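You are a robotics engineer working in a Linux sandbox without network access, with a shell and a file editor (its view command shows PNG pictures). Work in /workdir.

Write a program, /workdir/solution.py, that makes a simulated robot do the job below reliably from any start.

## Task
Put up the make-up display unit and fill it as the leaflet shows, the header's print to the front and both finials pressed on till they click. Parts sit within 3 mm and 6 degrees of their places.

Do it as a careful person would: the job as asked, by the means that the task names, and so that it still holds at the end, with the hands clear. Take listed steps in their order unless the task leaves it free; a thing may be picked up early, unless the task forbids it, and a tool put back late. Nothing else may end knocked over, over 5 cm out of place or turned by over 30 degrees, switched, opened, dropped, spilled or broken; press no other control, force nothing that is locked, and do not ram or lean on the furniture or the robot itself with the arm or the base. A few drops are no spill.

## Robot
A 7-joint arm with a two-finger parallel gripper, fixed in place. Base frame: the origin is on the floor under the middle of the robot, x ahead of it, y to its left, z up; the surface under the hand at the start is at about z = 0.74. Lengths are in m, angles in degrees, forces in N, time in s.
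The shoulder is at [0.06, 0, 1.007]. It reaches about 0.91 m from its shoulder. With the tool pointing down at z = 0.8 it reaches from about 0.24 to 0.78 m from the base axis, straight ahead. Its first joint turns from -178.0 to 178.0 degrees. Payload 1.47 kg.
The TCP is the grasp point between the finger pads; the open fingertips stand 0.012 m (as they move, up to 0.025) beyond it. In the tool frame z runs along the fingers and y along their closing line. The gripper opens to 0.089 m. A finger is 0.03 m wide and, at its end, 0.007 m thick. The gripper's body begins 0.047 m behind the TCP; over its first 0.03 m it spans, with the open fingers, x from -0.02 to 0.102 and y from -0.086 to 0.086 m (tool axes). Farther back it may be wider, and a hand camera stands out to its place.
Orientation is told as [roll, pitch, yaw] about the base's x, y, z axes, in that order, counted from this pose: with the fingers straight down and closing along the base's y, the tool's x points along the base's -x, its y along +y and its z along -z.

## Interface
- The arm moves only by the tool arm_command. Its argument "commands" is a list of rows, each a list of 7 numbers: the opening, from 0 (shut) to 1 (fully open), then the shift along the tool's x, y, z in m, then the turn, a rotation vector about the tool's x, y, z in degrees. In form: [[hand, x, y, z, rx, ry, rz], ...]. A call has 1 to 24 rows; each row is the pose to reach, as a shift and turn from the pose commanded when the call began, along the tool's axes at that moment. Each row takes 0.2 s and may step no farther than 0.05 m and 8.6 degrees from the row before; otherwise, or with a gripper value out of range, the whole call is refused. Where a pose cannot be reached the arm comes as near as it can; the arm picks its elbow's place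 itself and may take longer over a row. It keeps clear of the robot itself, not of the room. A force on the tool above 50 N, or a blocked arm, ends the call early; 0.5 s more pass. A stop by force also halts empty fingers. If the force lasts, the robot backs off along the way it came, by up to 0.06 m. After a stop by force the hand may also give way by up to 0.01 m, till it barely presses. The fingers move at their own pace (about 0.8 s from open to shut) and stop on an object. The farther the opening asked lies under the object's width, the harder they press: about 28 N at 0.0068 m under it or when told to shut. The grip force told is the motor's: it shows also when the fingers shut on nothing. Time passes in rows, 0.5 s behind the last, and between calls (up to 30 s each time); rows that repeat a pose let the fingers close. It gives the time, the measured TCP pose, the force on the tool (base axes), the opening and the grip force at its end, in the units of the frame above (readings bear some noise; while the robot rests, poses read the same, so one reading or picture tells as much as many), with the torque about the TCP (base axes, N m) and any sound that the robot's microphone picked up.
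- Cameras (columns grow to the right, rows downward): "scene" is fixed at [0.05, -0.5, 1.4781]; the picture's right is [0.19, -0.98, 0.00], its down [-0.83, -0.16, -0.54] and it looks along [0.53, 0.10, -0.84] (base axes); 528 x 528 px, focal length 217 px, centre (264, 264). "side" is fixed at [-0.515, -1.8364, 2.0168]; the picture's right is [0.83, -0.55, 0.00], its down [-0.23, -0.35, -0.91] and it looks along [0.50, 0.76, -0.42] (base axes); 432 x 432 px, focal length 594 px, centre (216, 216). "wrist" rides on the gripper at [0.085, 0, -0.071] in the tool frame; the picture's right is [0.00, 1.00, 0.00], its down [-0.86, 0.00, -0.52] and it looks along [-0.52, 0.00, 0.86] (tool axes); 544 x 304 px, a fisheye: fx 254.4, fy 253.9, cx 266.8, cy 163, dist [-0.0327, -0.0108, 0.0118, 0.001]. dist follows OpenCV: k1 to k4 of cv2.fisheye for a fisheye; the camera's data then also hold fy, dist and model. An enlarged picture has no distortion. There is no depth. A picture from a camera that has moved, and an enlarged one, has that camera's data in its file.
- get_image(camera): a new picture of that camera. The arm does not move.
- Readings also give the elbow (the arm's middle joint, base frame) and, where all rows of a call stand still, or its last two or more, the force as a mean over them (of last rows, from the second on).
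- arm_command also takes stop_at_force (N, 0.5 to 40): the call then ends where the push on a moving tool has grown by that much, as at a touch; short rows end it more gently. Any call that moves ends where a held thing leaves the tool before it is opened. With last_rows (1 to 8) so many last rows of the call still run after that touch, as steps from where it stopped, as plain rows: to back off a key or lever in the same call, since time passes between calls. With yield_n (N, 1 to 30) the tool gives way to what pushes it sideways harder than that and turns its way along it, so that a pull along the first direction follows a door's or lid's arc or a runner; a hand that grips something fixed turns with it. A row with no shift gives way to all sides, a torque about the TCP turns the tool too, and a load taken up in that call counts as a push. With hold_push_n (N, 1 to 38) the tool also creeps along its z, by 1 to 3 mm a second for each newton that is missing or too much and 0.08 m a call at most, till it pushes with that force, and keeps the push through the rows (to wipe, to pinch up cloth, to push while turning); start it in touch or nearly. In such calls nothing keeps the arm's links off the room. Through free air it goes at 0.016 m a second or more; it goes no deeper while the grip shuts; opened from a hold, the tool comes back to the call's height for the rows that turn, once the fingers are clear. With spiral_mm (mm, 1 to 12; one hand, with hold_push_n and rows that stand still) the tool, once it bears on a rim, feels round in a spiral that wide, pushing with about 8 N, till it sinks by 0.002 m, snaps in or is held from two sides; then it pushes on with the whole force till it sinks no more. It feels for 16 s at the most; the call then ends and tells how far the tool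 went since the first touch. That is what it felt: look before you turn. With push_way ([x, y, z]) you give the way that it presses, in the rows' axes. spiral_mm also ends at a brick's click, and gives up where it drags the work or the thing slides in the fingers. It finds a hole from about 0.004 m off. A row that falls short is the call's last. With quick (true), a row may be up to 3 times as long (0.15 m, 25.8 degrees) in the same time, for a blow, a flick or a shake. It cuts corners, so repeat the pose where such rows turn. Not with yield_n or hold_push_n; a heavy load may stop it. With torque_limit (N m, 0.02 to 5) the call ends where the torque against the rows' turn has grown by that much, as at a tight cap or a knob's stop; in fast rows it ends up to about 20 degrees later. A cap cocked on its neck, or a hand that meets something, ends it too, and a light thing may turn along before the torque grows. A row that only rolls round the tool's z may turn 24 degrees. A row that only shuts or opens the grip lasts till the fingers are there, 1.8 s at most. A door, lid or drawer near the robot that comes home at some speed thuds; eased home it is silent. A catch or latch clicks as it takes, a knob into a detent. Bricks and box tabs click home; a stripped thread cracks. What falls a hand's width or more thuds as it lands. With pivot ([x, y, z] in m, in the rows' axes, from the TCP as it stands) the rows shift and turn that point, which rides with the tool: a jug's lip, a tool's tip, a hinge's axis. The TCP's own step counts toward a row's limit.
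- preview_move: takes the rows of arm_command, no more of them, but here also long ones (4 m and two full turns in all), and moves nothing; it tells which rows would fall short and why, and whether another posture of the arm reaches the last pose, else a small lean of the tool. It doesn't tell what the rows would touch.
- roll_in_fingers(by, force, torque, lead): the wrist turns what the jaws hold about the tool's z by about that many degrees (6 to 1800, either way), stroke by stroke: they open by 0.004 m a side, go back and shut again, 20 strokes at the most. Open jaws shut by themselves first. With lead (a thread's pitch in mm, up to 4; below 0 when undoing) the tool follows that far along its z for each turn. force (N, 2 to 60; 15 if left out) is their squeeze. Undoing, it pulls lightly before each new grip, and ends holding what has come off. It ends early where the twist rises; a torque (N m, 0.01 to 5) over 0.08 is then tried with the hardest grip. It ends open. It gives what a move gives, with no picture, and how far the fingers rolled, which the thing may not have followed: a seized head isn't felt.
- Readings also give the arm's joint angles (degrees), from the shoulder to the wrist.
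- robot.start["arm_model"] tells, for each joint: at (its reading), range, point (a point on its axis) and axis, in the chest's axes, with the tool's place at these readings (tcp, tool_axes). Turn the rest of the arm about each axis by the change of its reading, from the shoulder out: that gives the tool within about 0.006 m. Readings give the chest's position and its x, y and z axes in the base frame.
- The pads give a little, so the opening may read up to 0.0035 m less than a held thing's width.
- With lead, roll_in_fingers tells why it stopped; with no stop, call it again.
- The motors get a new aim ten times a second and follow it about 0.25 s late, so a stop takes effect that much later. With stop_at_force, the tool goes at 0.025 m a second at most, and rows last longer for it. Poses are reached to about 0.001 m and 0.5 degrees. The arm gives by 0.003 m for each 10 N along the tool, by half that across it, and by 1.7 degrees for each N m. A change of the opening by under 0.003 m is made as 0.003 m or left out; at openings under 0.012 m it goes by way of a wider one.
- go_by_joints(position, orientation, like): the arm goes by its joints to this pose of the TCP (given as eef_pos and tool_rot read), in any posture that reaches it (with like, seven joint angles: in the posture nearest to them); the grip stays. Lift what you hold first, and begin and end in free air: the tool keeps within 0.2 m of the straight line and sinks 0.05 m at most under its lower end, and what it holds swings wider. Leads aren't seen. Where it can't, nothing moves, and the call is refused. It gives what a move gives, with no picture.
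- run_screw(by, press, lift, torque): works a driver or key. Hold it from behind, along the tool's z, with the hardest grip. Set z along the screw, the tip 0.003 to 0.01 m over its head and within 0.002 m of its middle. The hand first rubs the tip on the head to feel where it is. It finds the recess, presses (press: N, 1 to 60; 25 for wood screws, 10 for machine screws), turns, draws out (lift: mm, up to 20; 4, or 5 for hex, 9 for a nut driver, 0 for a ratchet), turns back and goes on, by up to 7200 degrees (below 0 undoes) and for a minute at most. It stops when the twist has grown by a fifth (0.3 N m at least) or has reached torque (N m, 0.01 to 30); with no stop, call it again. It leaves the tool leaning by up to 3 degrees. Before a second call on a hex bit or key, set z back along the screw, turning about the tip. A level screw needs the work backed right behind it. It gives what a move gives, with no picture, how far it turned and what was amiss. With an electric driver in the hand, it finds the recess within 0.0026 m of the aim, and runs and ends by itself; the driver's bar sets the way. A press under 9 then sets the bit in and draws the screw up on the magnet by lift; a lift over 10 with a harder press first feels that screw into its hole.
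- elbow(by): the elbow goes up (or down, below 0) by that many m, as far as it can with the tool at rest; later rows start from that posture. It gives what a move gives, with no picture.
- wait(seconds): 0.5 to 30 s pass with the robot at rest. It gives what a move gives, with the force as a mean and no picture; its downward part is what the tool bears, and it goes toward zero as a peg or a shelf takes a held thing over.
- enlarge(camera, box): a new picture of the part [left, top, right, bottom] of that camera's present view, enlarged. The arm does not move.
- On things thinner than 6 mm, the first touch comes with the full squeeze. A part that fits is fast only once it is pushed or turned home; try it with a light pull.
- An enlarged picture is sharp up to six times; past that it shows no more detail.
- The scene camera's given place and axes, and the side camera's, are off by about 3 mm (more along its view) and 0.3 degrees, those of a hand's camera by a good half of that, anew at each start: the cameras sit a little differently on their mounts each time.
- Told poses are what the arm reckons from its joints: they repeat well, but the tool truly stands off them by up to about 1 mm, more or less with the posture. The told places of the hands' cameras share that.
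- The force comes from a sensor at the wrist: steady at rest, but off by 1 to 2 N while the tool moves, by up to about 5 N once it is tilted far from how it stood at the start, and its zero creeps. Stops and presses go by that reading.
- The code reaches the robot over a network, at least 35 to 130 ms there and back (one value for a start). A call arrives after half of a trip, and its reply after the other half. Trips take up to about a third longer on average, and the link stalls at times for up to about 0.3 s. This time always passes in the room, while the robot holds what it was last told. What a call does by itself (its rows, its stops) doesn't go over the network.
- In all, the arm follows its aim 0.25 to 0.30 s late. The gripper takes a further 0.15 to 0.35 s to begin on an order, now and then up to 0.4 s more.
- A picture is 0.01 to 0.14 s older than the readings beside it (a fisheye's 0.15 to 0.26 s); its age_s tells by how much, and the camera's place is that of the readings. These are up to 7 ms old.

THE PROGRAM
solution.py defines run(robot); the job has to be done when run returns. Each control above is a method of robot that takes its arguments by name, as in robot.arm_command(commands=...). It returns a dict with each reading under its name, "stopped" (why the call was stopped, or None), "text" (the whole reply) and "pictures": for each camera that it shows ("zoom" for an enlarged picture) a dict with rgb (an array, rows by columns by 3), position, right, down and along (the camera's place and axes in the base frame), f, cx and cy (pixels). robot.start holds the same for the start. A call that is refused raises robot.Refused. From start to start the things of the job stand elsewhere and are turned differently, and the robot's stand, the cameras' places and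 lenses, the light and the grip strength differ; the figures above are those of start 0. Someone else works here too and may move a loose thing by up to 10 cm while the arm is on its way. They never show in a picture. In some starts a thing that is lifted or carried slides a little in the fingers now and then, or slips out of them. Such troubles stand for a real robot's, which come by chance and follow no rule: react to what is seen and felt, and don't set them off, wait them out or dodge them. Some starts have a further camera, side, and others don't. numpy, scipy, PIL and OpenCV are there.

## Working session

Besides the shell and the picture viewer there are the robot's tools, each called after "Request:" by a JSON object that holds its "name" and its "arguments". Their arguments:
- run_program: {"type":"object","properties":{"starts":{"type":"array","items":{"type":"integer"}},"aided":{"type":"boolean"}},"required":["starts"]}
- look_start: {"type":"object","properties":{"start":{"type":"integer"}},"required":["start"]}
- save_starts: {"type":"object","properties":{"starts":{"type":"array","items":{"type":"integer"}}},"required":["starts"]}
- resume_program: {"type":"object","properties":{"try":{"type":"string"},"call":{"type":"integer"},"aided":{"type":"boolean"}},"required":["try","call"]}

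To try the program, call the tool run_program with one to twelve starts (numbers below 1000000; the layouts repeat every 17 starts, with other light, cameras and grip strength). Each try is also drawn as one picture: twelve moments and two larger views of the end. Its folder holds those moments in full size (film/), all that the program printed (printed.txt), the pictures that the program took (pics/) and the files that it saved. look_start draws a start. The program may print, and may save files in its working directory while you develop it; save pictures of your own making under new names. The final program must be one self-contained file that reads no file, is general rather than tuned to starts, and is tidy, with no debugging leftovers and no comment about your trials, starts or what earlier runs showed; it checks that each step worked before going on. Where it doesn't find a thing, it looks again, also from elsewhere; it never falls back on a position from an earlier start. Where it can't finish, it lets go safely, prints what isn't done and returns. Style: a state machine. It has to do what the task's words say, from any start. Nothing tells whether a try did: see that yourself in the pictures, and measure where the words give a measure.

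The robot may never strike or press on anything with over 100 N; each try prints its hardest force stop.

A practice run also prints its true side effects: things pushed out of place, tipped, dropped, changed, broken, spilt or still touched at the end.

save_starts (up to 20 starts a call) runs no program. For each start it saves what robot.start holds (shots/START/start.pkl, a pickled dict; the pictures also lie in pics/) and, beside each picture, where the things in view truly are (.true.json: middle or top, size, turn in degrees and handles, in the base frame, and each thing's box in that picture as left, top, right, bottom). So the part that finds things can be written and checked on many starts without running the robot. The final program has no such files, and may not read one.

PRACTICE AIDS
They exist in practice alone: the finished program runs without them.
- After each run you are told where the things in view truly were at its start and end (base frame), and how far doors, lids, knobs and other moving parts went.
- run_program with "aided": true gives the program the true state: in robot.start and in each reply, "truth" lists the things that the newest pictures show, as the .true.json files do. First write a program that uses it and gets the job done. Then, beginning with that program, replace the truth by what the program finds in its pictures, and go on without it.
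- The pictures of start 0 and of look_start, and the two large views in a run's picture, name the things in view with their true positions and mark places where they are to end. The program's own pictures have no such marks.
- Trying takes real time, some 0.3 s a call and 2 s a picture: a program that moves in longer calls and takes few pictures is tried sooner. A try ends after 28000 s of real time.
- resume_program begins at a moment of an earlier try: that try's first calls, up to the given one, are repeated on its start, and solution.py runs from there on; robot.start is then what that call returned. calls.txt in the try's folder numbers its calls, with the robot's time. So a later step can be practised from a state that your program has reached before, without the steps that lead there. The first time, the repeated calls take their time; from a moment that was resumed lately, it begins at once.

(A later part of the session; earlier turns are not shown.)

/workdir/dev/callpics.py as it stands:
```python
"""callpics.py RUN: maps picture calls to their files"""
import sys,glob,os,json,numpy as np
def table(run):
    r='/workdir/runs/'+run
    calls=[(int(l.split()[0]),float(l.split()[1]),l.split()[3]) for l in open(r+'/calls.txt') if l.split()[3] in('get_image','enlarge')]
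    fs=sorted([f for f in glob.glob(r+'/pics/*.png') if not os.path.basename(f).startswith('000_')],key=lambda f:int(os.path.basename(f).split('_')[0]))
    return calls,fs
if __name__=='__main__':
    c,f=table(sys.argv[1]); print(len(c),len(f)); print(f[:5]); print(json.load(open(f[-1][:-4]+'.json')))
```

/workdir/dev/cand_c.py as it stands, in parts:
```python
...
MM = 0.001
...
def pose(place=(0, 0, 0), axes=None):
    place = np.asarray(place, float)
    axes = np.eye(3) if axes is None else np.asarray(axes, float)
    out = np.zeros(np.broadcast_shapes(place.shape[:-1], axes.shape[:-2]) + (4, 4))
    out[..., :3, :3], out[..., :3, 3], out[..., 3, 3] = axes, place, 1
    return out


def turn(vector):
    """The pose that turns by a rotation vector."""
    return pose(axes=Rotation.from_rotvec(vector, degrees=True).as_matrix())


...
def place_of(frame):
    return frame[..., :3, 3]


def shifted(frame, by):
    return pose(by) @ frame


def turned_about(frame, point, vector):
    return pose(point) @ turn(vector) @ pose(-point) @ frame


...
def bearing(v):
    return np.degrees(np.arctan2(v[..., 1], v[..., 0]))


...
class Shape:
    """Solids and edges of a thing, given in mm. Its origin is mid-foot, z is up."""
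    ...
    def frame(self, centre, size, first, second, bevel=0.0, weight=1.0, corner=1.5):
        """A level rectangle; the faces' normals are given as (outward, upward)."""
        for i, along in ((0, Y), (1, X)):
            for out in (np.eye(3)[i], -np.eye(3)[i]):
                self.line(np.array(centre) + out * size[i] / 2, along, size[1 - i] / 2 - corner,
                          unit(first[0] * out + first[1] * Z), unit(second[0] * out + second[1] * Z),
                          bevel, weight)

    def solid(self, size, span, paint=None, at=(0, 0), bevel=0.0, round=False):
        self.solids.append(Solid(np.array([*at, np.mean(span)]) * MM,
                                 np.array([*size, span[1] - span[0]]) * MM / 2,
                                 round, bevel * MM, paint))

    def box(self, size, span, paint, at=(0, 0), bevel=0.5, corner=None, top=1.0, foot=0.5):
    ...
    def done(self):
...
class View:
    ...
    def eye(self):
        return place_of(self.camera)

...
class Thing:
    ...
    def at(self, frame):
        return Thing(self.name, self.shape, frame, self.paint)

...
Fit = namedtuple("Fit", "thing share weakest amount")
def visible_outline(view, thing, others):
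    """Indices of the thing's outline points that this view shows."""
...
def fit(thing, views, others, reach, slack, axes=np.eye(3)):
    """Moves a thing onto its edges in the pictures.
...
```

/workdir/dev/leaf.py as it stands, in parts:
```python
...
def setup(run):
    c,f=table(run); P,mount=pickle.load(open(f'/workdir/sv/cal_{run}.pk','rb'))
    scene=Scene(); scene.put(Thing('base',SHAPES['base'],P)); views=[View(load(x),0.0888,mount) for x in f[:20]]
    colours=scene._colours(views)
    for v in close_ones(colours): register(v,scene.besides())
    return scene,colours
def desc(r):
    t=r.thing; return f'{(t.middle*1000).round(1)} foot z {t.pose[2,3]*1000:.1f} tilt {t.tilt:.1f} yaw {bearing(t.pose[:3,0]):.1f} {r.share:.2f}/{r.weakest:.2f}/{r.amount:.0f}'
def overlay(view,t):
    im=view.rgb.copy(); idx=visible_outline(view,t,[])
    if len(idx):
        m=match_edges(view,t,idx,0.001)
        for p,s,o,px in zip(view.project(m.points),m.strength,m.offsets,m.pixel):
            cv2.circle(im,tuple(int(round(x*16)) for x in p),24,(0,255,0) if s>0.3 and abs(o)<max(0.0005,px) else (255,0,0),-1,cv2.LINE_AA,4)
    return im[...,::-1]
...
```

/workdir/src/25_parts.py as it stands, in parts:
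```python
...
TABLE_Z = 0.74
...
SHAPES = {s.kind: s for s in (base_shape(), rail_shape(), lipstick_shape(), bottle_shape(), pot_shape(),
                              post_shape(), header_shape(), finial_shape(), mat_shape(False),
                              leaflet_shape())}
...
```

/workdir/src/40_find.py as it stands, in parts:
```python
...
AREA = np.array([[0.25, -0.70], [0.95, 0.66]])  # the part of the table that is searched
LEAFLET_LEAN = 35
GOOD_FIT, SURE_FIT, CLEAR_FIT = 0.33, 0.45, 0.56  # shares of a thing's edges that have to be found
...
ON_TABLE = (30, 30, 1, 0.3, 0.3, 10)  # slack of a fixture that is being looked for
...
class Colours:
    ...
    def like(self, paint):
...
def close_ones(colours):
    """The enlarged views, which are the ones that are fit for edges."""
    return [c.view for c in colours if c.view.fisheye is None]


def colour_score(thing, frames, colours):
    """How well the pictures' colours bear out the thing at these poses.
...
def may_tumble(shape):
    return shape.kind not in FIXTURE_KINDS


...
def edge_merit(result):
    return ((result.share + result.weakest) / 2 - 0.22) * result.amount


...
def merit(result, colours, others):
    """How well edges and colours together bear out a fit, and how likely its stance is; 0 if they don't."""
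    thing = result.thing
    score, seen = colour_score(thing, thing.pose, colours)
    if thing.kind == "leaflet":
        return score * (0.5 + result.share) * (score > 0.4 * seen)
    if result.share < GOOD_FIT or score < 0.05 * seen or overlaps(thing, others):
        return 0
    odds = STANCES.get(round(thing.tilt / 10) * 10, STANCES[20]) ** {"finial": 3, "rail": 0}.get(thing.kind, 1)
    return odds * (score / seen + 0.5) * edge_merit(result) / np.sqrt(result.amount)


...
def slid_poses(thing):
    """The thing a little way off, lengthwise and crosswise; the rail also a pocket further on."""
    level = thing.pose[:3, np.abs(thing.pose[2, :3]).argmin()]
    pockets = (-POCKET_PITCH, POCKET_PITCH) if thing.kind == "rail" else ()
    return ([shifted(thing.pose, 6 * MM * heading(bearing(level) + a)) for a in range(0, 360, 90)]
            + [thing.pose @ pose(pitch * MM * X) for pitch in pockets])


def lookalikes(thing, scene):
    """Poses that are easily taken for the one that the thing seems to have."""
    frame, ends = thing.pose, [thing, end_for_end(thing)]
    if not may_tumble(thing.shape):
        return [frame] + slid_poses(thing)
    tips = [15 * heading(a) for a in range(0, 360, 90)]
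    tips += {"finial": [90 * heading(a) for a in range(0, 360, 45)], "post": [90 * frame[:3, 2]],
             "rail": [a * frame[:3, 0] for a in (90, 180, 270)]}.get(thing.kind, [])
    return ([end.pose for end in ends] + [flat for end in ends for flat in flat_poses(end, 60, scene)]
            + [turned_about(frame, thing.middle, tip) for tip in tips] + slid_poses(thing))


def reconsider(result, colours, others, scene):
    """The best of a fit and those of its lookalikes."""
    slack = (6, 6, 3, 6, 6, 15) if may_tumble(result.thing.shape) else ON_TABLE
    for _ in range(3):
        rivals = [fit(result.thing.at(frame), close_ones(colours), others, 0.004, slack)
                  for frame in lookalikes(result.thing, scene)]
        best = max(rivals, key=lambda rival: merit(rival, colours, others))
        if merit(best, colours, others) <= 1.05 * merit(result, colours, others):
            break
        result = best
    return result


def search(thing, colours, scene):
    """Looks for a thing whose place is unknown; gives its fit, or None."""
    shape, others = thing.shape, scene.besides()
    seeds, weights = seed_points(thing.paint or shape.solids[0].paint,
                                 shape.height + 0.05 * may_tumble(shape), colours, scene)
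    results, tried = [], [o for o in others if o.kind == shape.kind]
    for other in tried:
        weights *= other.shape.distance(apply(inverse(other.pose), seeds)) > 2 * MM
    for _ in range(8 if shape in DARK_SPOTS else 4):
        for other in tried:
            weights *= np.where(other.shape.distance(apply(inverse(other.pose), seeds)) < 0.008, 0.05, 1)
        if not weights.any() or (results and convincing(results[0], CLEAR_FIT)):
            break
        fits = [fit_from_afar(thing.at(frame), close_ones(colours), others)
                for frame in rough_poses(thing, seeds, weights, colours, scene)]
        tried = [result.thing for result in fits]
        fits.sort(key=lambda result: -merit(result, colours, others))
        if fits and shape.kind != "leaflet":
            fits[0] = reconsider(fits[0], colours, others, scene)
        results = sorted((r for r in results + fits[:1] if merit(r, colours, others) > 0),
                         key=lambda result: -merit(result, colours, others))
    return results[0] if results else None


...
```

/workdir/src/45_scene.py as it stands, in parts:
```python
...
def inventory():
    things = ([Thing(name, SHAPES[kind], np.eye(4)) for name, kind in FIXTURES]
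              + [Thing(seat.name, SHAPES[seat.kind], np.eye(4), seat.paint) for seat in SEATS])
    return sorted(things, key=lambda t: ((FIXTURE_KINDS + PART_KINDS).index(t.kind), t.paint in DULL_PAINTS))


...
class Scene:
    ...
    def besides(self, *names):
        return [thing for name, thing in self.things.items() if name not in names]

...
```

View /workdir/v/a.png

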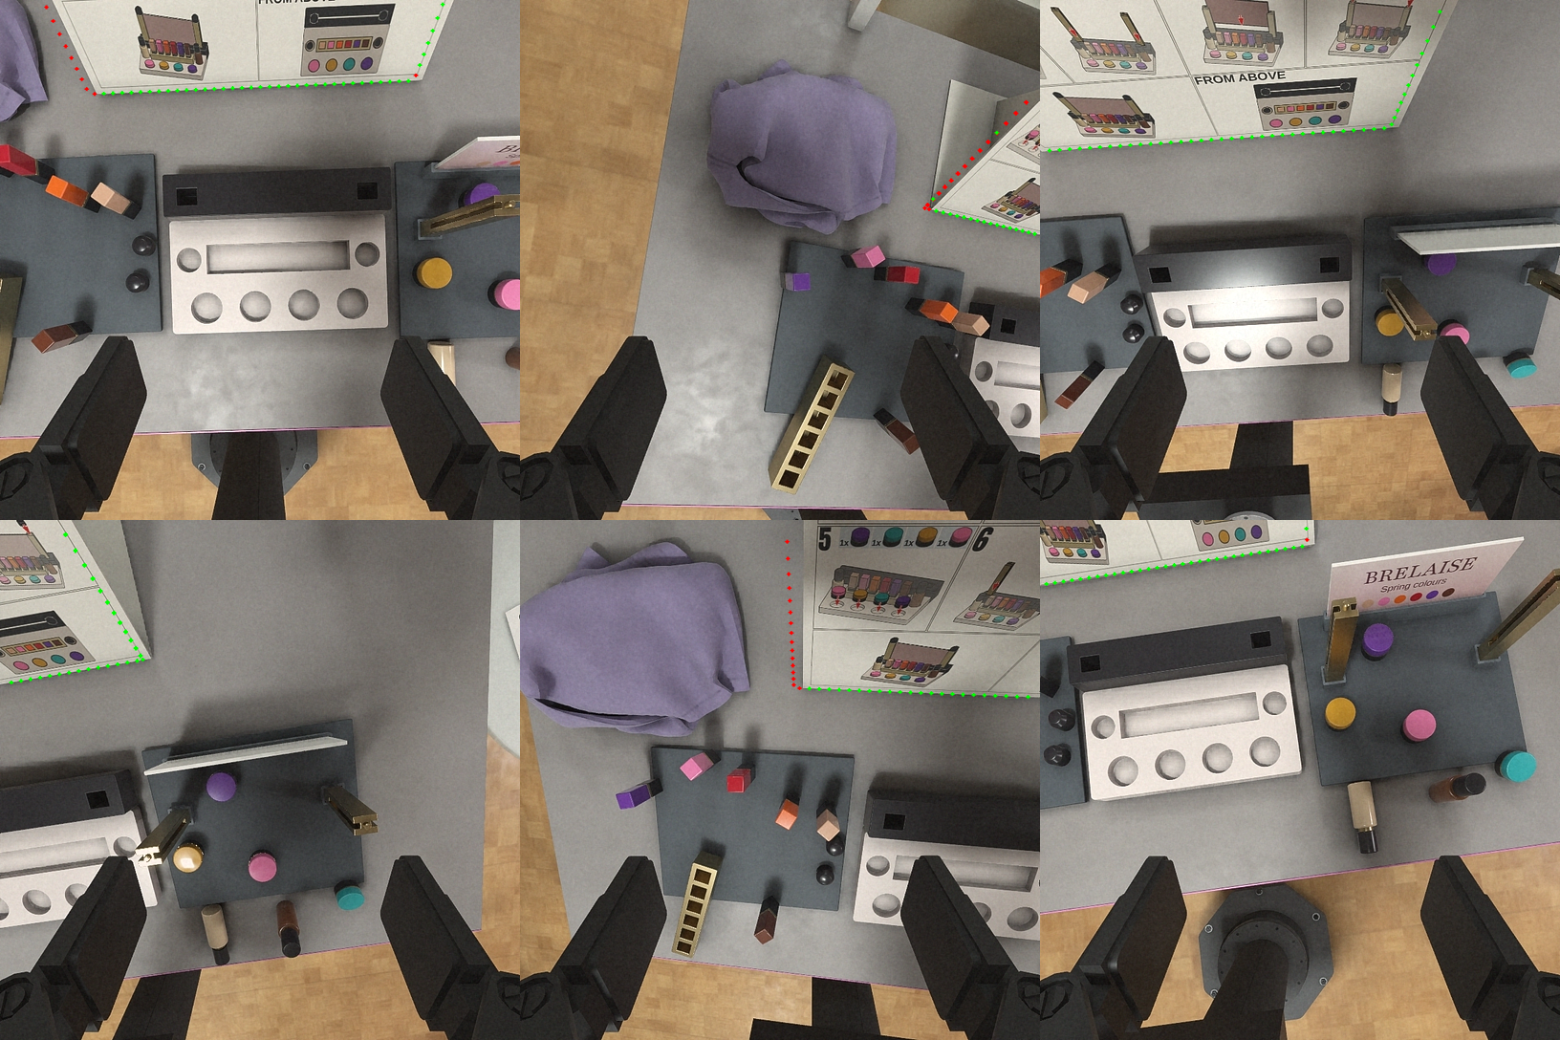

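```bash
cd /workdir && cat v/c1.txt; cat > dev/leaf2.py <<'EOF'
from leaf import *
S.LEAFLET_LEAN=30
s = Shape("leaflet", 12, 1); s.box((420, 1), (0, 297), "print", bevel=0); SHAPES['leaflet']=s.done()
for run in sys.argv[1:]:
    scene,colours=setup(run)
    r=search(inventory()[1],colours,scene); print(run,desc(r)); views=close_ones(colours)
    r=r._replace(thing=r.thing.at(shifted(r.thing.pose,(0.745-r.thing.pose[2,3])*Z)))
    for i in range(5):
        t=r.thing; a=t.pose[:3,0]; b=np.cross(Z,a)
        fr=[t.pose]+[shifted(t.pose,d*MM*u) for d in(-8,8,-20,20) for u in (a,b)]+[turned_about(t.pose,t.middle,q*Z) for q in(-4,4)]
        n=max((fit(t.at(f),views,scene.besides(),0.008,(30,30,1,.3,.3,10)) for f in fr),key=edge_merit); print('  ',desc(n))
        if i and edge_merit(n)<1.05*edge_merit(r): break
        r=n
    r=fit(r.thing,views,scene.besides(),0.004,(10,10,10,3,3,3)); print('  free',desc(r))
vs=sorted(views,key=lambda v:-len(visible_outline(v,r.thing,[])))[:6]
ims=[cv2.resize(overlay(v,r.thing),(520,520)) for v in vs]
cv2.imwrite('/workdir/v/a.png',np.vstack([np.hstack(ims[:3]),np.hstack(ims[3:])]))
EOF
python3 dev/leaf2.py 043_start1021 036_start227 057_start86492
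```

```text
043_start1021 [879.3 -37.4 869.4] foot z 740.8 tilt 30.0 yaw -88.4 0.39/0.18/199
   [875.  -41.6 874.1] foot z 745.4 tilt 29.9 yaw -89.3 0.62/0.37/210
   [875.3 -51.7 874. ] foot z 745.3 tilt 29.9 yaw -89.3 0.86/0.78/210
   [875.3 -51.7 874. ] foot z 745.3 tilt 29.9 yaw -89.3 0.86/0.78/210
  free [875.3 -51.7 874. ] foot z 745.3 tilt 29.9 yaw -89.3 0.86/0.78/210
036_start227 [852.2 -29.  871.8] foot z 743.6 tilt 30.3 yaw -89.5 0.38/0.10/218
   [851.1 -48.8 873.7] foot z 745.3 tilt 30.2 yaw -89.1 0.61/0.44/227
   [850.5 -57.  874.1] foot z 745.3 tilt 29.9 yaw -89.1 0.86/0.85/224
   [850.3 -57.1 874.2] foot z 745.3 tilt 29.8 yaw -89.1 0.87/0.85/224
  free [850.2 -57.1 874.2] foot z 745.2 tilt 29.7 yaw -89.1 0.87/0.85/224
057_start86492 [768.5 -50.9 871.1] foot z 741.5 tilt 29.3 yaw -97.4 0.23/0.10/292
   [769.1 -51.2 874.4] foot z 744.8 tilt 29.2 yaw -97.3 0.26/0.15/305
   [769.1 -51.2 874.2] foot z 744.6 tilt 29.2 yaw -97.3 0.26/0.15/305
   [769.1 -51.2 874.2] foot z 744.6 tilt 29.2 yaw -97.3 0.26/0.15/305
   [769.  -51.2 874.1] foot z 744.5 tilt 29.2 yaw -97.2 0.26/0.15/305
   [768.9 -51.2 874.1] foot z 744.5 tilt 29.2 yaw -97.2 0.26/0.15/306
  free [768.9 -51.2 874.1] foot z 744.5 tilt 29.2 yaw -97.2 0.26/0.15/306
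```

View /workdir/v/a.png

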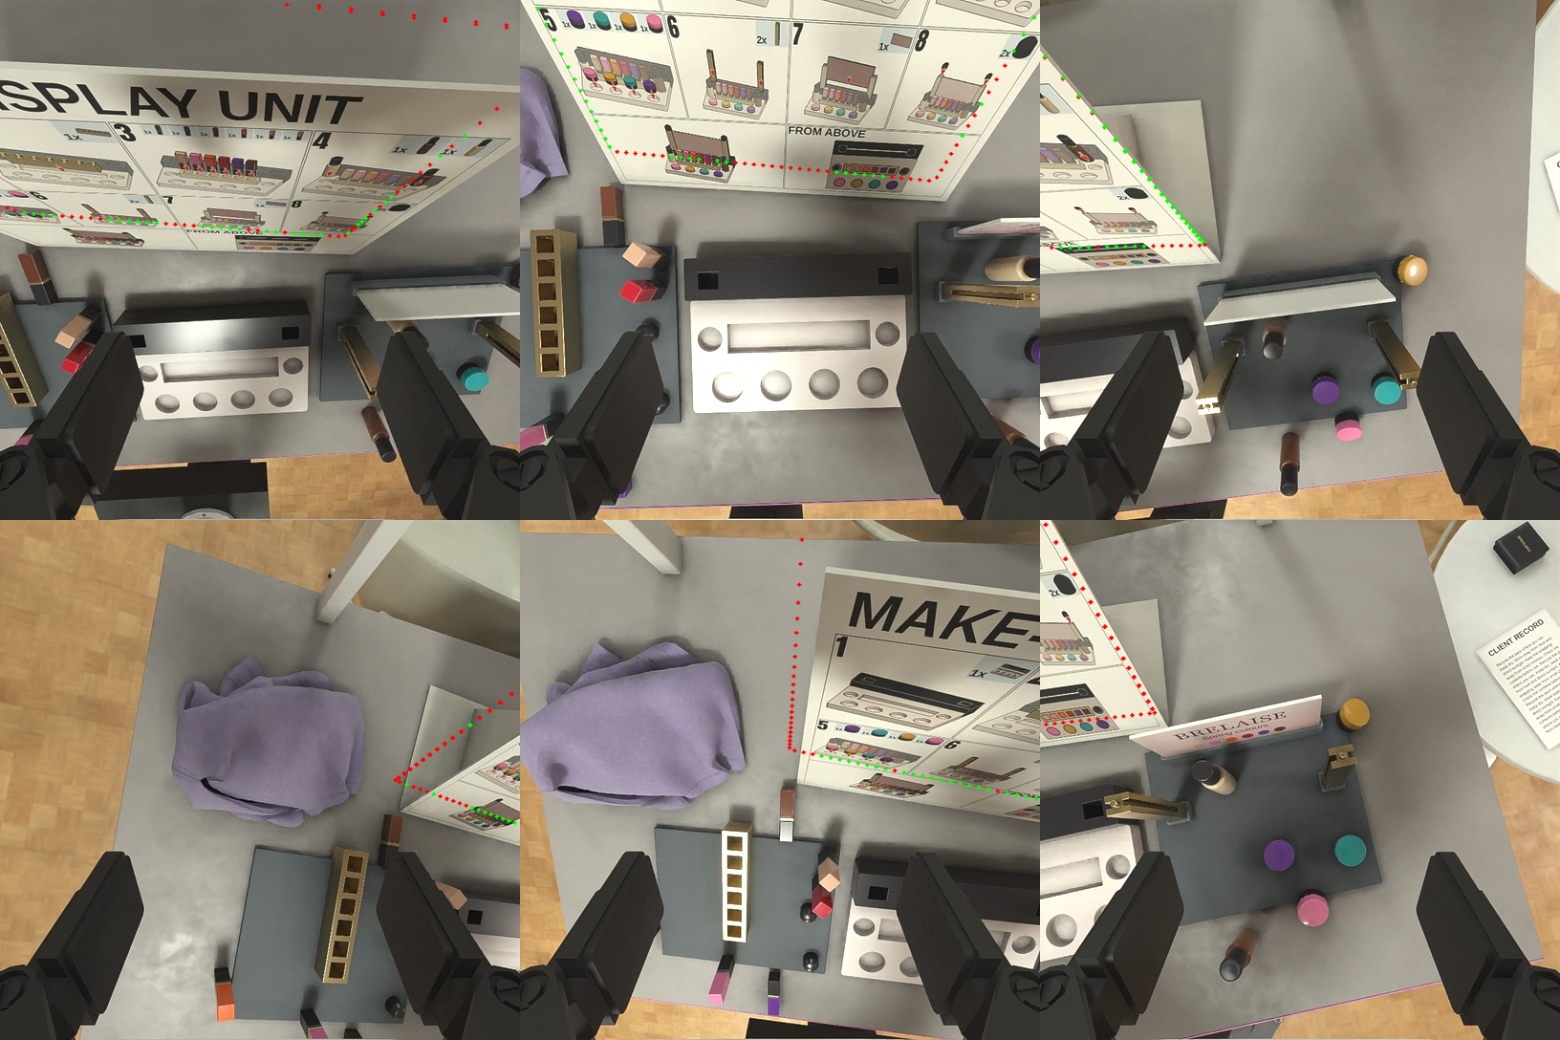

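```bash
cd /workdir && cat v/c1.txt; python3 - <<'EOF'
def sub(f,a,b):
    s=open(f).read(); assert s.count(a)==1,(f,a,s.count(a)); open(f,'w').write(s.replace(a,b))
sub('src/25_parts.py','''    s.box((420, 1), (0, 297), "print", bevel=0)
''','''    s.box((420, 1), (6, 303), "print", bevel=0, foot=1)
    s.solid((420, 1), (0, 6))
''')
sub('src/40_find.py','LEAFLET_LEAN = 35','LEAFLET_LEAN = 30')
sub('src/40_find.py','''    if not may_tumble(thing.shape):
        return [frame] + slid_poses(thing)
''','''    if thing.kind == "leaflet":  # its print tells its place only roughly, and makes it seem further off
        along, ahead = frame[:3, 0] * MM, np.cross(frame[:3, 0], Z) * MM
        return ([shifted(frame, way * along) for way in range(-56, 57, 8)]
                + [shifted(turned_about(frame, place_of(frame), angle * Z), way * ahead)
                   for angle, way in product(range(-15, 16, 5), range(-15, 61, 15))])
    if not may_tumble(thing.shape):
        return [frame] + slid_poses(thing)
''')
sub('src/40_find.py','''    slack = (6, 6, 3, 6, 6, 15) if may_tumble(result.thing.shape) else ON_TABLE
    for _ in range(3):
        rivals = [fit(result.thing.at(frame), close_ones(colours), others, 0.004, slack)
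''','''    reach, slack = (0.004, (6, 6, 3, 6, 6, 15)) if may_tumble(result.thing.shape) else (0.008, ON_TABLE)
    for _ in range(3):
        rivals = [fit(result.thing.at(frame), close_ones(colours), others, reach, slack)
''')
sub('src/40_find.py','''        if fits and shape.kind != "leaflet":
''','''        if fits:
''')
sub('src/40_find.py','''        return score * (0.5 + result.share) * (score > 0.4 * seen)
''','''        return (result.share + result.weakest) * (score > 0.4 * seen)
''')
EOF
cat src/*.py > dev/cand_d.py
sed -i "s|s+=f' . {t.kind} {((t.middle-place_of(P))\*1000).round().astype(int)} {bearing(t.pose\[:3,0\]):.0f} {r.share:.2f}/{r.weakest:.2f}'+(' BAD' if t.kind!='leaflet' and r.weakest<0.33 else '')|s+=f' \| {t.kind} {((t.middle-place_of(P))*1000).round().astype(int)} {bearing(t.pose[:3,0]):.0f} {r.share:.2f}/{r.weakest:.2f}'+(' BAD' if r.weakest<(0.5 if t.kind=='leaflet' else 0.33) else '')+(' col %.2f'%np.divide(*colour_score(t,t.pose,scene._colours(views))) if t.kind=='leaflet' else '')|" dev/fixt.py; grep -n BAD dev/fixt.py; RUNS='03[46]*' timeout 500 python3 dev/fixt.py cand_d "(1,)" | cut -c1-230
```

```text
27:            s+=f' | {t.kind} {((t.middle-place_of(P))*1000).round().astype(int)} {bearing(t.pose[:3,0]):.0f} {r.share:.2f}/{r.weakest:.2f}'+(' BAD' if r.weakest<(0.5 if t.kind=='leaflet' else 0.33) else '')+(' col %.2f'%np.divide(*colour_score(t,t.pose,scene._colours(views))) if t.kind=='leaflet' else '')
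034_start211 1 24.9s missing [] | header [  97 -290   58] -90 0.90/0.79 | leaflet [257  41 131] -91 0.85/0.74 col 0.63 | mat [   0 -290   15] -90 0.62/0.56 | mat [ 17 287   4] -92 0.74/0.72
034_start212 1 31.4s missing [] | header [  96 -290   58] -90 0.85/0.69 | leaflet [ 429 -181  132] 139 0.51/0.51 col 0.82 | mat [  -1 -290   15] -90 0.60/0.52 | mat [ -5 292   4] 85 0.68/0.60
034_start213 1 20.1s missing [] | header [  98 -291   58] -87 0.89/0.85 | leaflet [247 -63 130] -97 0.72/0.61 col 0.61 | mat [   1 -296   15] -87 0.68/0.63 | mat [ -7 291   4] -90 0.81/0.79
034_start214 1 17.4s missing [] | header [ 124 -304   58] -94 0.89/0.80 | leaflet [266 -62 131] -93 0.90/0.84 col 0.57 | mat [  27 -298   15] -94 0.69/0.67 | mat [  5 288   4] 90 0.67/0.56
034_start215 1 25.4s missing [] | header [  89 -289   58] -90 0.69/0.54 | leaflet [252 -20 131] -104 0.66/0.50 col 0.52 | mat [  -8 -289   15] -90 0.59/0.55 | mat [ -6 291   4] 90 0.50/0.35
034_start216 1 26.1s missing [] | header [ 102 -298   60] -93 0.83/0.73 | leaflet [268 -58 134] -80 0.70/0.50 BAD col 0.61 | mat [   5 -295   15] -93 0.53/0.45 | mat [-35 300   4] 87 0.59/0.46
034_start217 1 24.2s missing [] | header [ 117 -293   58] -91 0.89/0.80 | leaflet [251   7 132] -95 0.76/0.70 col 0.66 | mat [  20 -292   15] -91 0.61/0.59 | mat [  0 290   4] 90 0.63/0.58
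036_start225 1 17.6s missing [] | header [ 145 -281   58] -90 0.90/0.82 | leaflet [314 -28 131] -101 0.67/0.58 col 0.65 | mat [  47 -281   15] -90 0.63/0.61 | mat [ 39 311   4] 84 0.63/0.56
036_start226 1 32.3s missing [] | header [  89 -292   58] -90 0.91/0.87 | leaflet [241 -67 130] -95 0.89/0.85 col 0.71 | mat [  -8 -292   15] -90 0.68/0.63 | mat [-19 295   4] -92 0.75/0.66
036_start227 1 14.7s missing [] | header [  88 -304   58] -84 0.92/0.86 | leaflet [247  45 132] -89 0.88/0.84 col 0.80 | mat [  -8 -315   15] -84 0.65/0.59 | mat [-27 309   4] -83 0.75/0.69
036_start5001 1 20.9s missing [] | header [  60 -281   58] -90 0.91/0.82 | leaflet [222  34 131] -98 0.85/0.79 col 0.52 | mat [ -37 -281   15] -90 0.59/0.47 | mat [-22 301   4] 94 0.70/0.67
036_start6123 1 35.0s missing [] | header [  61 -281   58] -90 0.80/0.71 | leaflet [228  34 139] -97 0.50/0.39 BAD col 0.44 | mat [ -36 -281   15] -90 0.49/0.39 | mat [-23 301   4] -86 0.66/0.61
036_start7345 1 20.6s missing [] | header [  98 -290   58] -90 0.86/0.77 | leaflet [291  18 131] -89 0.89/0.83 col 0.50 | mat [   1 -290   15] -90 0.62/0.47 | mat [ 19 288   4] 91 0.62/0.52
036_start8567 1 19.9s missing [] | header [ 104 -292   58] -92 0.76/0.70 | leaflet [285 -19 131] -96 0.79/0.71 col 0.49 | mat [   7 -290   15] -92 0.60/0.54 | mat [ -3 288   4] -92 0.68/0.62
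```

```bash
cd /workdir && python3 - <<'EOF'
def sub(f,a,b):
    s=open(f).read(); assert s.count(a)==1,(f,a,s.count(a)); open(f,'w').write(s.replace(a,b))
sub('src/40_find.py','''        along, ahead = frame[:3, 0] * MM, np.cross(frame[:3, 0], Z) * MM
        return ([shifted(frame, way * along) for way in range(-56, 57, 8)]
                + [shifted(turned_about(frame, place_of(frame), angle * Z), way * ahead)
                   for angle, way in product(range(-15, 16, 5), range(-15, 61, 15))])
''','''        foot = pose([*place_of(frame)[:2], TABLE_Z]) @ turn(bearing(frame[:3, 0]) * Z)
        steps = [*product(range(-56, 57, 8), [0], [0]), *product([0], range(-75, 16, 15), range(-15, 16, 5))]
        return [foot @ pose([x * MM, y * MM, 0]) @ turn(angle * Z) @ turn(-LEAFLET_LEAN * X) for x, y, angle in steps]
''')
sub('src/40_find.py','''        return (result.share + result.weakest) * (score > 0.4 * seen)
''','''        return score * (result.share + result.weakest) * (score > 0.25 * seen)
''')
sub('src/45_scene.py','''        if thing.kind == "leaflet":
            score, seen = colour_score(thing, thing.pose, colours)
            return Fit(thing, 1, 1, 1) if score > 0.4 * seen else None
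''','')
EOF
cat src/*.py > dev/cand_d.py; cat v/c1.txt; pgrep -f fixt.py
python3 dev/fixt.py cand_d "(1,)" nolikely > v/fixt_d.txt 2>&1
```

```text
057_start86492 0 10.7s missing [] | header [ 117 -293   58] -91 0.90/0.84 | leaflet [294  17 122] -97 0.16/0.12 | mat [  20 -292   15] -91 0.63/0.61 | mat [  0 290   4] 90 0.65/0.57
057_start86492 1 10.8s missing [] | header [ 117 -293   58] -91 0.90/0.84 | leaflet [291  18 122] -96 0.16/0.11 | mat [  20 -292   15] -91 0.63/0.61 | mat [  0 290   4] 90 0.65/0.56
057_start86492 2 11.3s missing [] | header [ 117 -293   58] -91 0.90/0.84 | leaflet [290  20 122] -95 0.15/0.11 | mat [  20 -292   15] -91 0.63/0.61 | mat [  0 290   4] 90 0.65/0.57
057_start86492 3  9.9s missing [] | header [ 117 -293   58] -91 0.90/0.84 | leaflet [290  18 122] -96 0.16/0.12 | mat [  20 -292   15] -91 0.63/0.61 | mat [  0 290   4] 90 0.65/0.57
057_start86492 4 10.2s missing [] | header [ 117 -293   58] -91 0.90/0.84 | leaflet [294  17 122] -97 0.16/0.12 | mat [  20 -292   15] -91 0.63/0.61 | mat [  0 290   4] 90 0.65/0.57
057_start86492 5  9.6s missing [] | header [ 117 -293   58] -91 0.90/0.84 | leaflet [281  21 121] -93 0.20/0.14 | mat [  20 -292   15] -91 0.63/0.61 | mat [  0 290   4] 90 0.65/0.57
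057_start86492 6 10.1s missing [] | header [ 117 -293   58] -91 0.90/0.84 | leaflet [290  18 122] -96 0.16/0.12 | mat [  20 -292   15] -91 0.63/0.61 | mat [  0 290   4] 90 0.65/0.56
057_start86492 7 10.6s missing [] | header [ 117 -293   58] -91 0.90/0.84 | leaflet [290  18 122] -96 0.16/0.12 | mat [  20 -292   15] -91 0.63/0.61 | mat [  0 290   4] 90 0.65/0.57
Still running in the background as job /tmp/bash_jobs.1000/5a58972c9476 (pid 8334).
```

```bash
cd /workdir && cat > dev/fixsum.py <<'EOF'
import re,collections,sys
by=collections.defaultdict(list); n=0; ts=[]
for l in open(sys.argv[1]):
    n+=1; ts.append(float(re.search(r'(\S+)s missing',l)[1]))
    m=re.match(r'\d+_start(\d+).*leaflet \[\s*(\S+)\s+(\S+)\s+(\S+)\] (\S+) (\S+)',l)
    if m: by[int(m[1])%17].append(f'({m[2]},{m[3]},{m[5]};{m[6][1:4]})')
    h=re.search(r'header \[.*?\] (\S+)',l)
    if 'BAD' in l or "missing ['" in l or (h and abs(float(h[1])+90)>10): print(l[:240].rstrip())
print(n,'time',sum(ts)/n,max(ts))
for k in sorted(by): print(k,' '.join(by[k]))
EOF
python3 dev/fixsum.py v/fixt_d.txt
```

```text
034_start211 1 31.5s missing [] | header [  99 -290   58] -89 0.31/0.24 BAD | leaflet [257  41 131] -91 0.87/0.78 col 0.63 | mat [   0 -290    4] -90 0.63/0.56 | mat [ 17 287   4] -92 0.74/0.72
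034_start212 1 40.1s missing ['header'] | leaflet [286 -19 130] -79 0.86/0.69 col 0.38 | mat [  -1 -290    4] -90 0.58/0.48 | mat [ -5 292   4] -95 0.68/0.60
034_start214 1 16.8s missing [] | header [ 124 -304   58] 86 0.60/0.47 | leaflet [266 -62 131] -93 0.92/0.88 col 0.57 | mat [  27 -298    4] 86 0.69/0.67 | mat [  5 288   4] 90 0.67/0.55
034_start215 1 32.8s missing [] | header [  89 -289   58] -90 0.37/0.30 BAD | leaflet [251 -20 132] -104 0.74/0.60 col 0.52 | mat [  -8 -289    4] 90 0.57/0.53 | mat [ -6 291   4] 90 0.50/0.35
035_start218 1 33.1s missing [] | header [  99 -306   57] -89 0.40/0.12 BAD | leaflet [275  60 131] -93 0.80/0.69 col 0.70 | mat [   0 -290    4] 90 0.54/0.46 | mat [ 18 305   4] 86 0.63/0.57
035_start220 1 27.9s missing [] | header [ 105 -293   58] -91 0.62/0.53 | leaflet [286 -21 131] -96 0.58/0.14 BAD col 0.70 | mat [   8 -290    4] 89 0.67/0.61 | mat [ -4 288   4] -91 0.74/0.66
035_start221 1 26.0s missing ['header'] | leaflet [261  -3 131] -105 0.84/0.74 col 0.47 | mat [   5 -294    4] 91 0.50/0.40 | mat [-41 313   4] -100 0.67/0.63
035_start224 1 31.4s missing [] | header [  59 -281   58] 90 0.48/0.40 | leaflet [259  19 133] -88 0.12/0.07 BAD col 0.58 | mat [ -38 -281    4] -90 0.52/0.44 | mat [-22 301   4] -86 0.66/0.61
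036_start5001 1 26.2s missing ['header'] | leaflet [222  34 131] -98 0.83/0.75 col 0.52 | mat [ -37 -281    4] -90 0.56/0.46 | mat [-22 301   4] 94 0.71/0.67
042_start309 1 26.6s missing [] | header [  60 -281   58] 90 0.47/0.36 | leaflet [222  34 131] -98 0.85/0.76 col 0.39 | mat [ -37 -281    4] -90 0.55/0.42 | mat [-22 300   4] -86 0.67/0.61
042_start310 1 34.5s missing [] | header [ 144 -281   58] -90 0.41/0.31 BAD | leaflet [313 -29 131] -101 0.73/0.69 col 0.41 | mat [  47 -281    4] 90 0.55/0.49 | mat [ 40 311   4] 84 0.57/0.53
042_start318 1 35.3s missing ['header'] | leaflet [270 -61 131] -81 0.74/0.57 col 0.63 | mat [   3 -295    4] 87 0.56/0.44 | mat [-33 300   4] -93 0.66/0.54
043_start1023 1 25.2s missing [] | header [  60 -281   58] 90 0.58/0.44 | leaflet [222  33 131] -98 0.85/0.72 col 0.54 | mat [ -38 -281    4] -90 0.60/0.51 | mat [-22 301   4] -86 0.72/0.68
044_start1028 1 19.1s missing [] | header [  98 -289   58] 90 0.51/0.37 | leaflet [286 -17 131] -78 0.88/0.73 col 0.51 | mat [   1 -290    4] -90 0.67/0.62 | mat [ -7 292   4] -94 0.74/0.64
044_start1030 1 19.8s missing [] | header [ 125 -303   58] 87 0.59/0.48 | leaflet [266 -60 131] -93 0.85/0.69 col 0.52 | mat [  28 -298    4] -93 0.70/0.69 | mat [  3 288   4] 90 0.65/0.55Traceback (most recent call last):
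  File "/workdir/dev/fixsum.py", line 4, in <module>
    n+=1; ts.append(float(re.search(r'(\S+)s missing',l)[1]))
                          ~~~~~~~~~~~~~~~~~~~~~~~~~~~~~~^^^
TypeError: 'NoneType' object is not subscriptable
```

```bash
cd /workdir && grep -v "s missing" v/fixt_d.txt | head -40; grep -c "s missing" v/fixt_d.txt; tail -3 v/fixt_d.txt | cut -c1-200
```

```text
/workdir/dev/cand_d.py:952: RuntimeWarning: invalid value encountered in scalar divide
  return odds * (score / seen + 0.5) * edge_merit(result) / np.sqrt(result.amount)
50
057_start64250 1 33.5s missing [] | header [  97 -290   58] -90 0.53/0.50 | leaflet [258  41 131] -91 0.80/0.62 col 0.60 | mat [   0 -290    4] -90 0.65/0.57 | mat [ 17 287   4] -92 0.74/0.69
057_start75386 1 25.4s missing [] | header [  97 -290   58] 90 0.52/0.37 | leaflet [286 -18 132] -79 0.88/0.80 col 0.49 | mat [  -1 -290    4] -90 0.68/0.64 | mat [ -5 292   4] -94 0.74/0.65
057_start86492 1 25.6s missing [] | header [ 117 -293   58] -91 0.58/0.54 | leaflet [251   7 132] -95 0.81/0.73 col 0.70 | mat [  20 -292    4] -91 0.63/0.61 | mat [  0 290   4] 90 0.65/0.57
```

```bash
cd /workdir && python3 - <<'EOF'
def sub(f,a,b):
    s=open(f).read(); assert s.count(a)==1,(f,a,s.count(a)); open(f,'w').write(s.replace(a,b))
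sub('src/40_find.py','score < 0.05 * seen','score <= 0.05 * seen')
sub('src/40_find.py','''             "rail": [a * frame[:3, 0] for a in (90, 180, 270)]}.get(thing.kind, [])
''','''             "rail": [a * frame[:3, 0] for a in (90, 180, 270)], "header": [*180 * frame[:3, :3].T]}.get(thing.kind, [])
''')
EOF
cat src/*.py > dev/cand_d.py; sed -i 's/cand_c/cand_d/' dev/leaf.py; cat > dev/leaf3.py <<'EOF'
from leaf import *
def reconsider(result, colours, others, scene):
    print('  from',desc(result),'merit %.2f'%merit(result,colours,others),np.round(colour_score(result.thing,result.thing.pose,colours),1))
    for _ in range(3):
        rivals = [fit(result.thing.at(frame), close_ones(colours), others, 0.008, ON_TABLE) for frame in lookalikes(result.thing, scene)]
        best = max(rivals, key=lambda rival: merit(rival, colours, others)); e=max(rivals,key=edge_merit)
        for tag,r in (('best',best),('edge',e)): print('     ',tag,desc(r),'merit %.2f'%merit(r,colours,others),np.round(colour_score(r.thing,r.thing.pose,colours),1))
        if merit(best, colours, others) <= 1.05 * merit(result, colours, others): break
        result = best
    return result
S.reconsider=reconsider
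for run in sys.argv[1:]:
    scene,colours=setup(run); scene.rng=np.random.default_rng(1)
    r=search(inventory()[1],colours,scene); print(run,desc(r))
EOF
python3 dev/leaf3.py 035_start224 035_start220
```

```text
  from [1015.6  -23.6  870.5] foot z 739.1 tilt 29.9 yaw -138.5 0.24/0.14/69 merit 0.71 [1.9 2.3]
      best [1005.3    7.1  870.9] foot z 739.7 tilt 30.0 yaw -129.1 0.21/0.18/129 merit 0.74 [1.9 2.7]
      edge [1005.3    7.1  870.9] foot z 739.7 tilt 30.0 yaw -129.1 0.21/0.18/129 merit 0.74 [1.9 2.7]
  from [1019.    -5.2  871.5] foot z 740.3 tilt 30.0 yaw 9.8 0.20/0.20/34 merit 0.51 [1.3 1.5]
      best [1022.1    2.3  871.1] foot z 740.0 tilt 30.1 yaw 2.6 0.24/0.19/86 merit 0.44 [1.  1.3]
      edge [1057.6    7.2  871.1] foot z 739.9 tilt 30.0 yaw 10.8 0.34/0.13/47 merit 0.37 [0.8 0.9]
  from [982.5 -51.5 871.5] foot z 740.3 tilt 30.0 yaw -74.0 0.17/0.16/105 merit 0.64 [2.  2.5]
      best [972.8 -27.  871.6] foot z 740.3 tilt 29.9 yaw -74.7 0.13/0.09/154 merit 0.48 [2.2 2.9]
      edge [989.1 -35.6 870.7] foot z 739.6 tilt 30.0 yaw -64.9 0.18/0.11/135 merit 0.46 [1.6 2.3]
  from [924.3  11.5 871.5] foot z 740.3 tilt 30.0 yaw -88.3 0.16/0.15/226 merit 0.76 [2.5 4.9]
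      best [906.8   4.7 869.9] foot z 738.2 tilt 29.6 yaw -93.2 0.21/0.15/296 merit 0.88 [2.5 5.9]
      edge [891.5   4.1 871. ] foot z 740.0 tilt 30.1 yaw -97.7 0.80/0.70/303 merit 0.00 [1.5 6.5]
      best [905.8   4.9 869.7] foot z 738.1 tilt 29.7 yaw -93.2 0.23/0.16/298 merit 0.97 [2.4 5.9]
      edge [891.5   4.1 871. ] foot z 740.0 tilt 30.2 yaw -97.7 0.81/0.70/303 merit 0.00 [1.5 6.5]
      best [905.1   5.2 870.2] foot z 738.7 tilt 29.8 yaw -93.4 0.22/0.17/298 merit 0.94 [2.4 5.9]
      edge [891.5   4.1 871. ] foot z 740.0 tilt 30.2 yaw -97.7 0.81/0.70/303 merit 0.00 [1.5 6.5]
035_start224 [905.8   4.9 869.7] foot z 738.1 tilt 29.7 yaw -93.2 0.23/0.16/298
  from [ 849.2 -137.6  870.9] foot z 739.7 tilt 29.9 yaw -87.4 0.21/0.17/292 merit 2.39 [6.2 7.5]
      best [ 821.  -149.8  871.8] foot z 740.1 tilt 29.6 yaw -95.8 0.66/0.35/319 merit 5.81 [5.8 8.4]
      edge [ 821.  -149.8  871.8] foot z 740.1 tilt 29.6 yaw -95.8 0.66/0.35/319 merit 5.81 [5.8 8.4]
      best [ 822.6 -137.3  871.6] foot z 740.1 tilt 29.8 yaw -95.8 0.70/0.43/326 merit 6.66 [5.9 8.4]
      edge [ 822.6 -137.3  871.6] foot z 740.1 tilt 29.8 yaw -95.8 0.70/0.43/326 merit 6.66 [5.9 8.4]
      best [ 823.6 -142.5  870.3] foot z 739.5 tilt 30.3 yaw -96.0 0.65/0.33/324 merit 5.84 [6.  8.5]
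      edge [ 823.6 -142.5  870.3] foot z 739.5 tilt 30.3 yaw -96.0 0.65/0.33/324 merit 5.84 [6.  8.5]
035_start220 [ 822.6 -137.3  871.6] foot z 740.1 tilt 29.8 yaw -95.8 0.70/0.43/326
```

```bash
cd /workdir && cat > dev/leaf4.py <<'EOF'
from leaf import *
rows=[]
for run in sys.argv[1:]:
    scene,colours=setup(run)
    cs=sorted([c for c in colours if c.view.fisheye is None],key=lambda c:abs(c.view.eye[1]+0.02)-0.5*c.view.eye[0])[:2]+sorted([c for c in colours if c.view.fisheye],key=lambda c:abs(c.view.eye[1]+0.02)-0.5*c.view.eye[0])[:2]
    for f in (lambda c:c.view.rgb[...,::-1],lambda c:np.dstack([c.like('print')*255,c.like('print')*255,np.minimum(c.like('table')+c.like('white'),1)*160]).astype(np.uint8)):
        rows.append(np.hstack([cv2.resize(f(c),(240 if c.view.fisheye is None else 430,240),interpolation=cv2.INTER_AREA) for c in cs]))
cv2.imwrite('/workdir/v/a.png',np.vstack(rows))
EOF
python3 dev/leaf4.py 035_start224 034_start212
```

```text
(no output)
```

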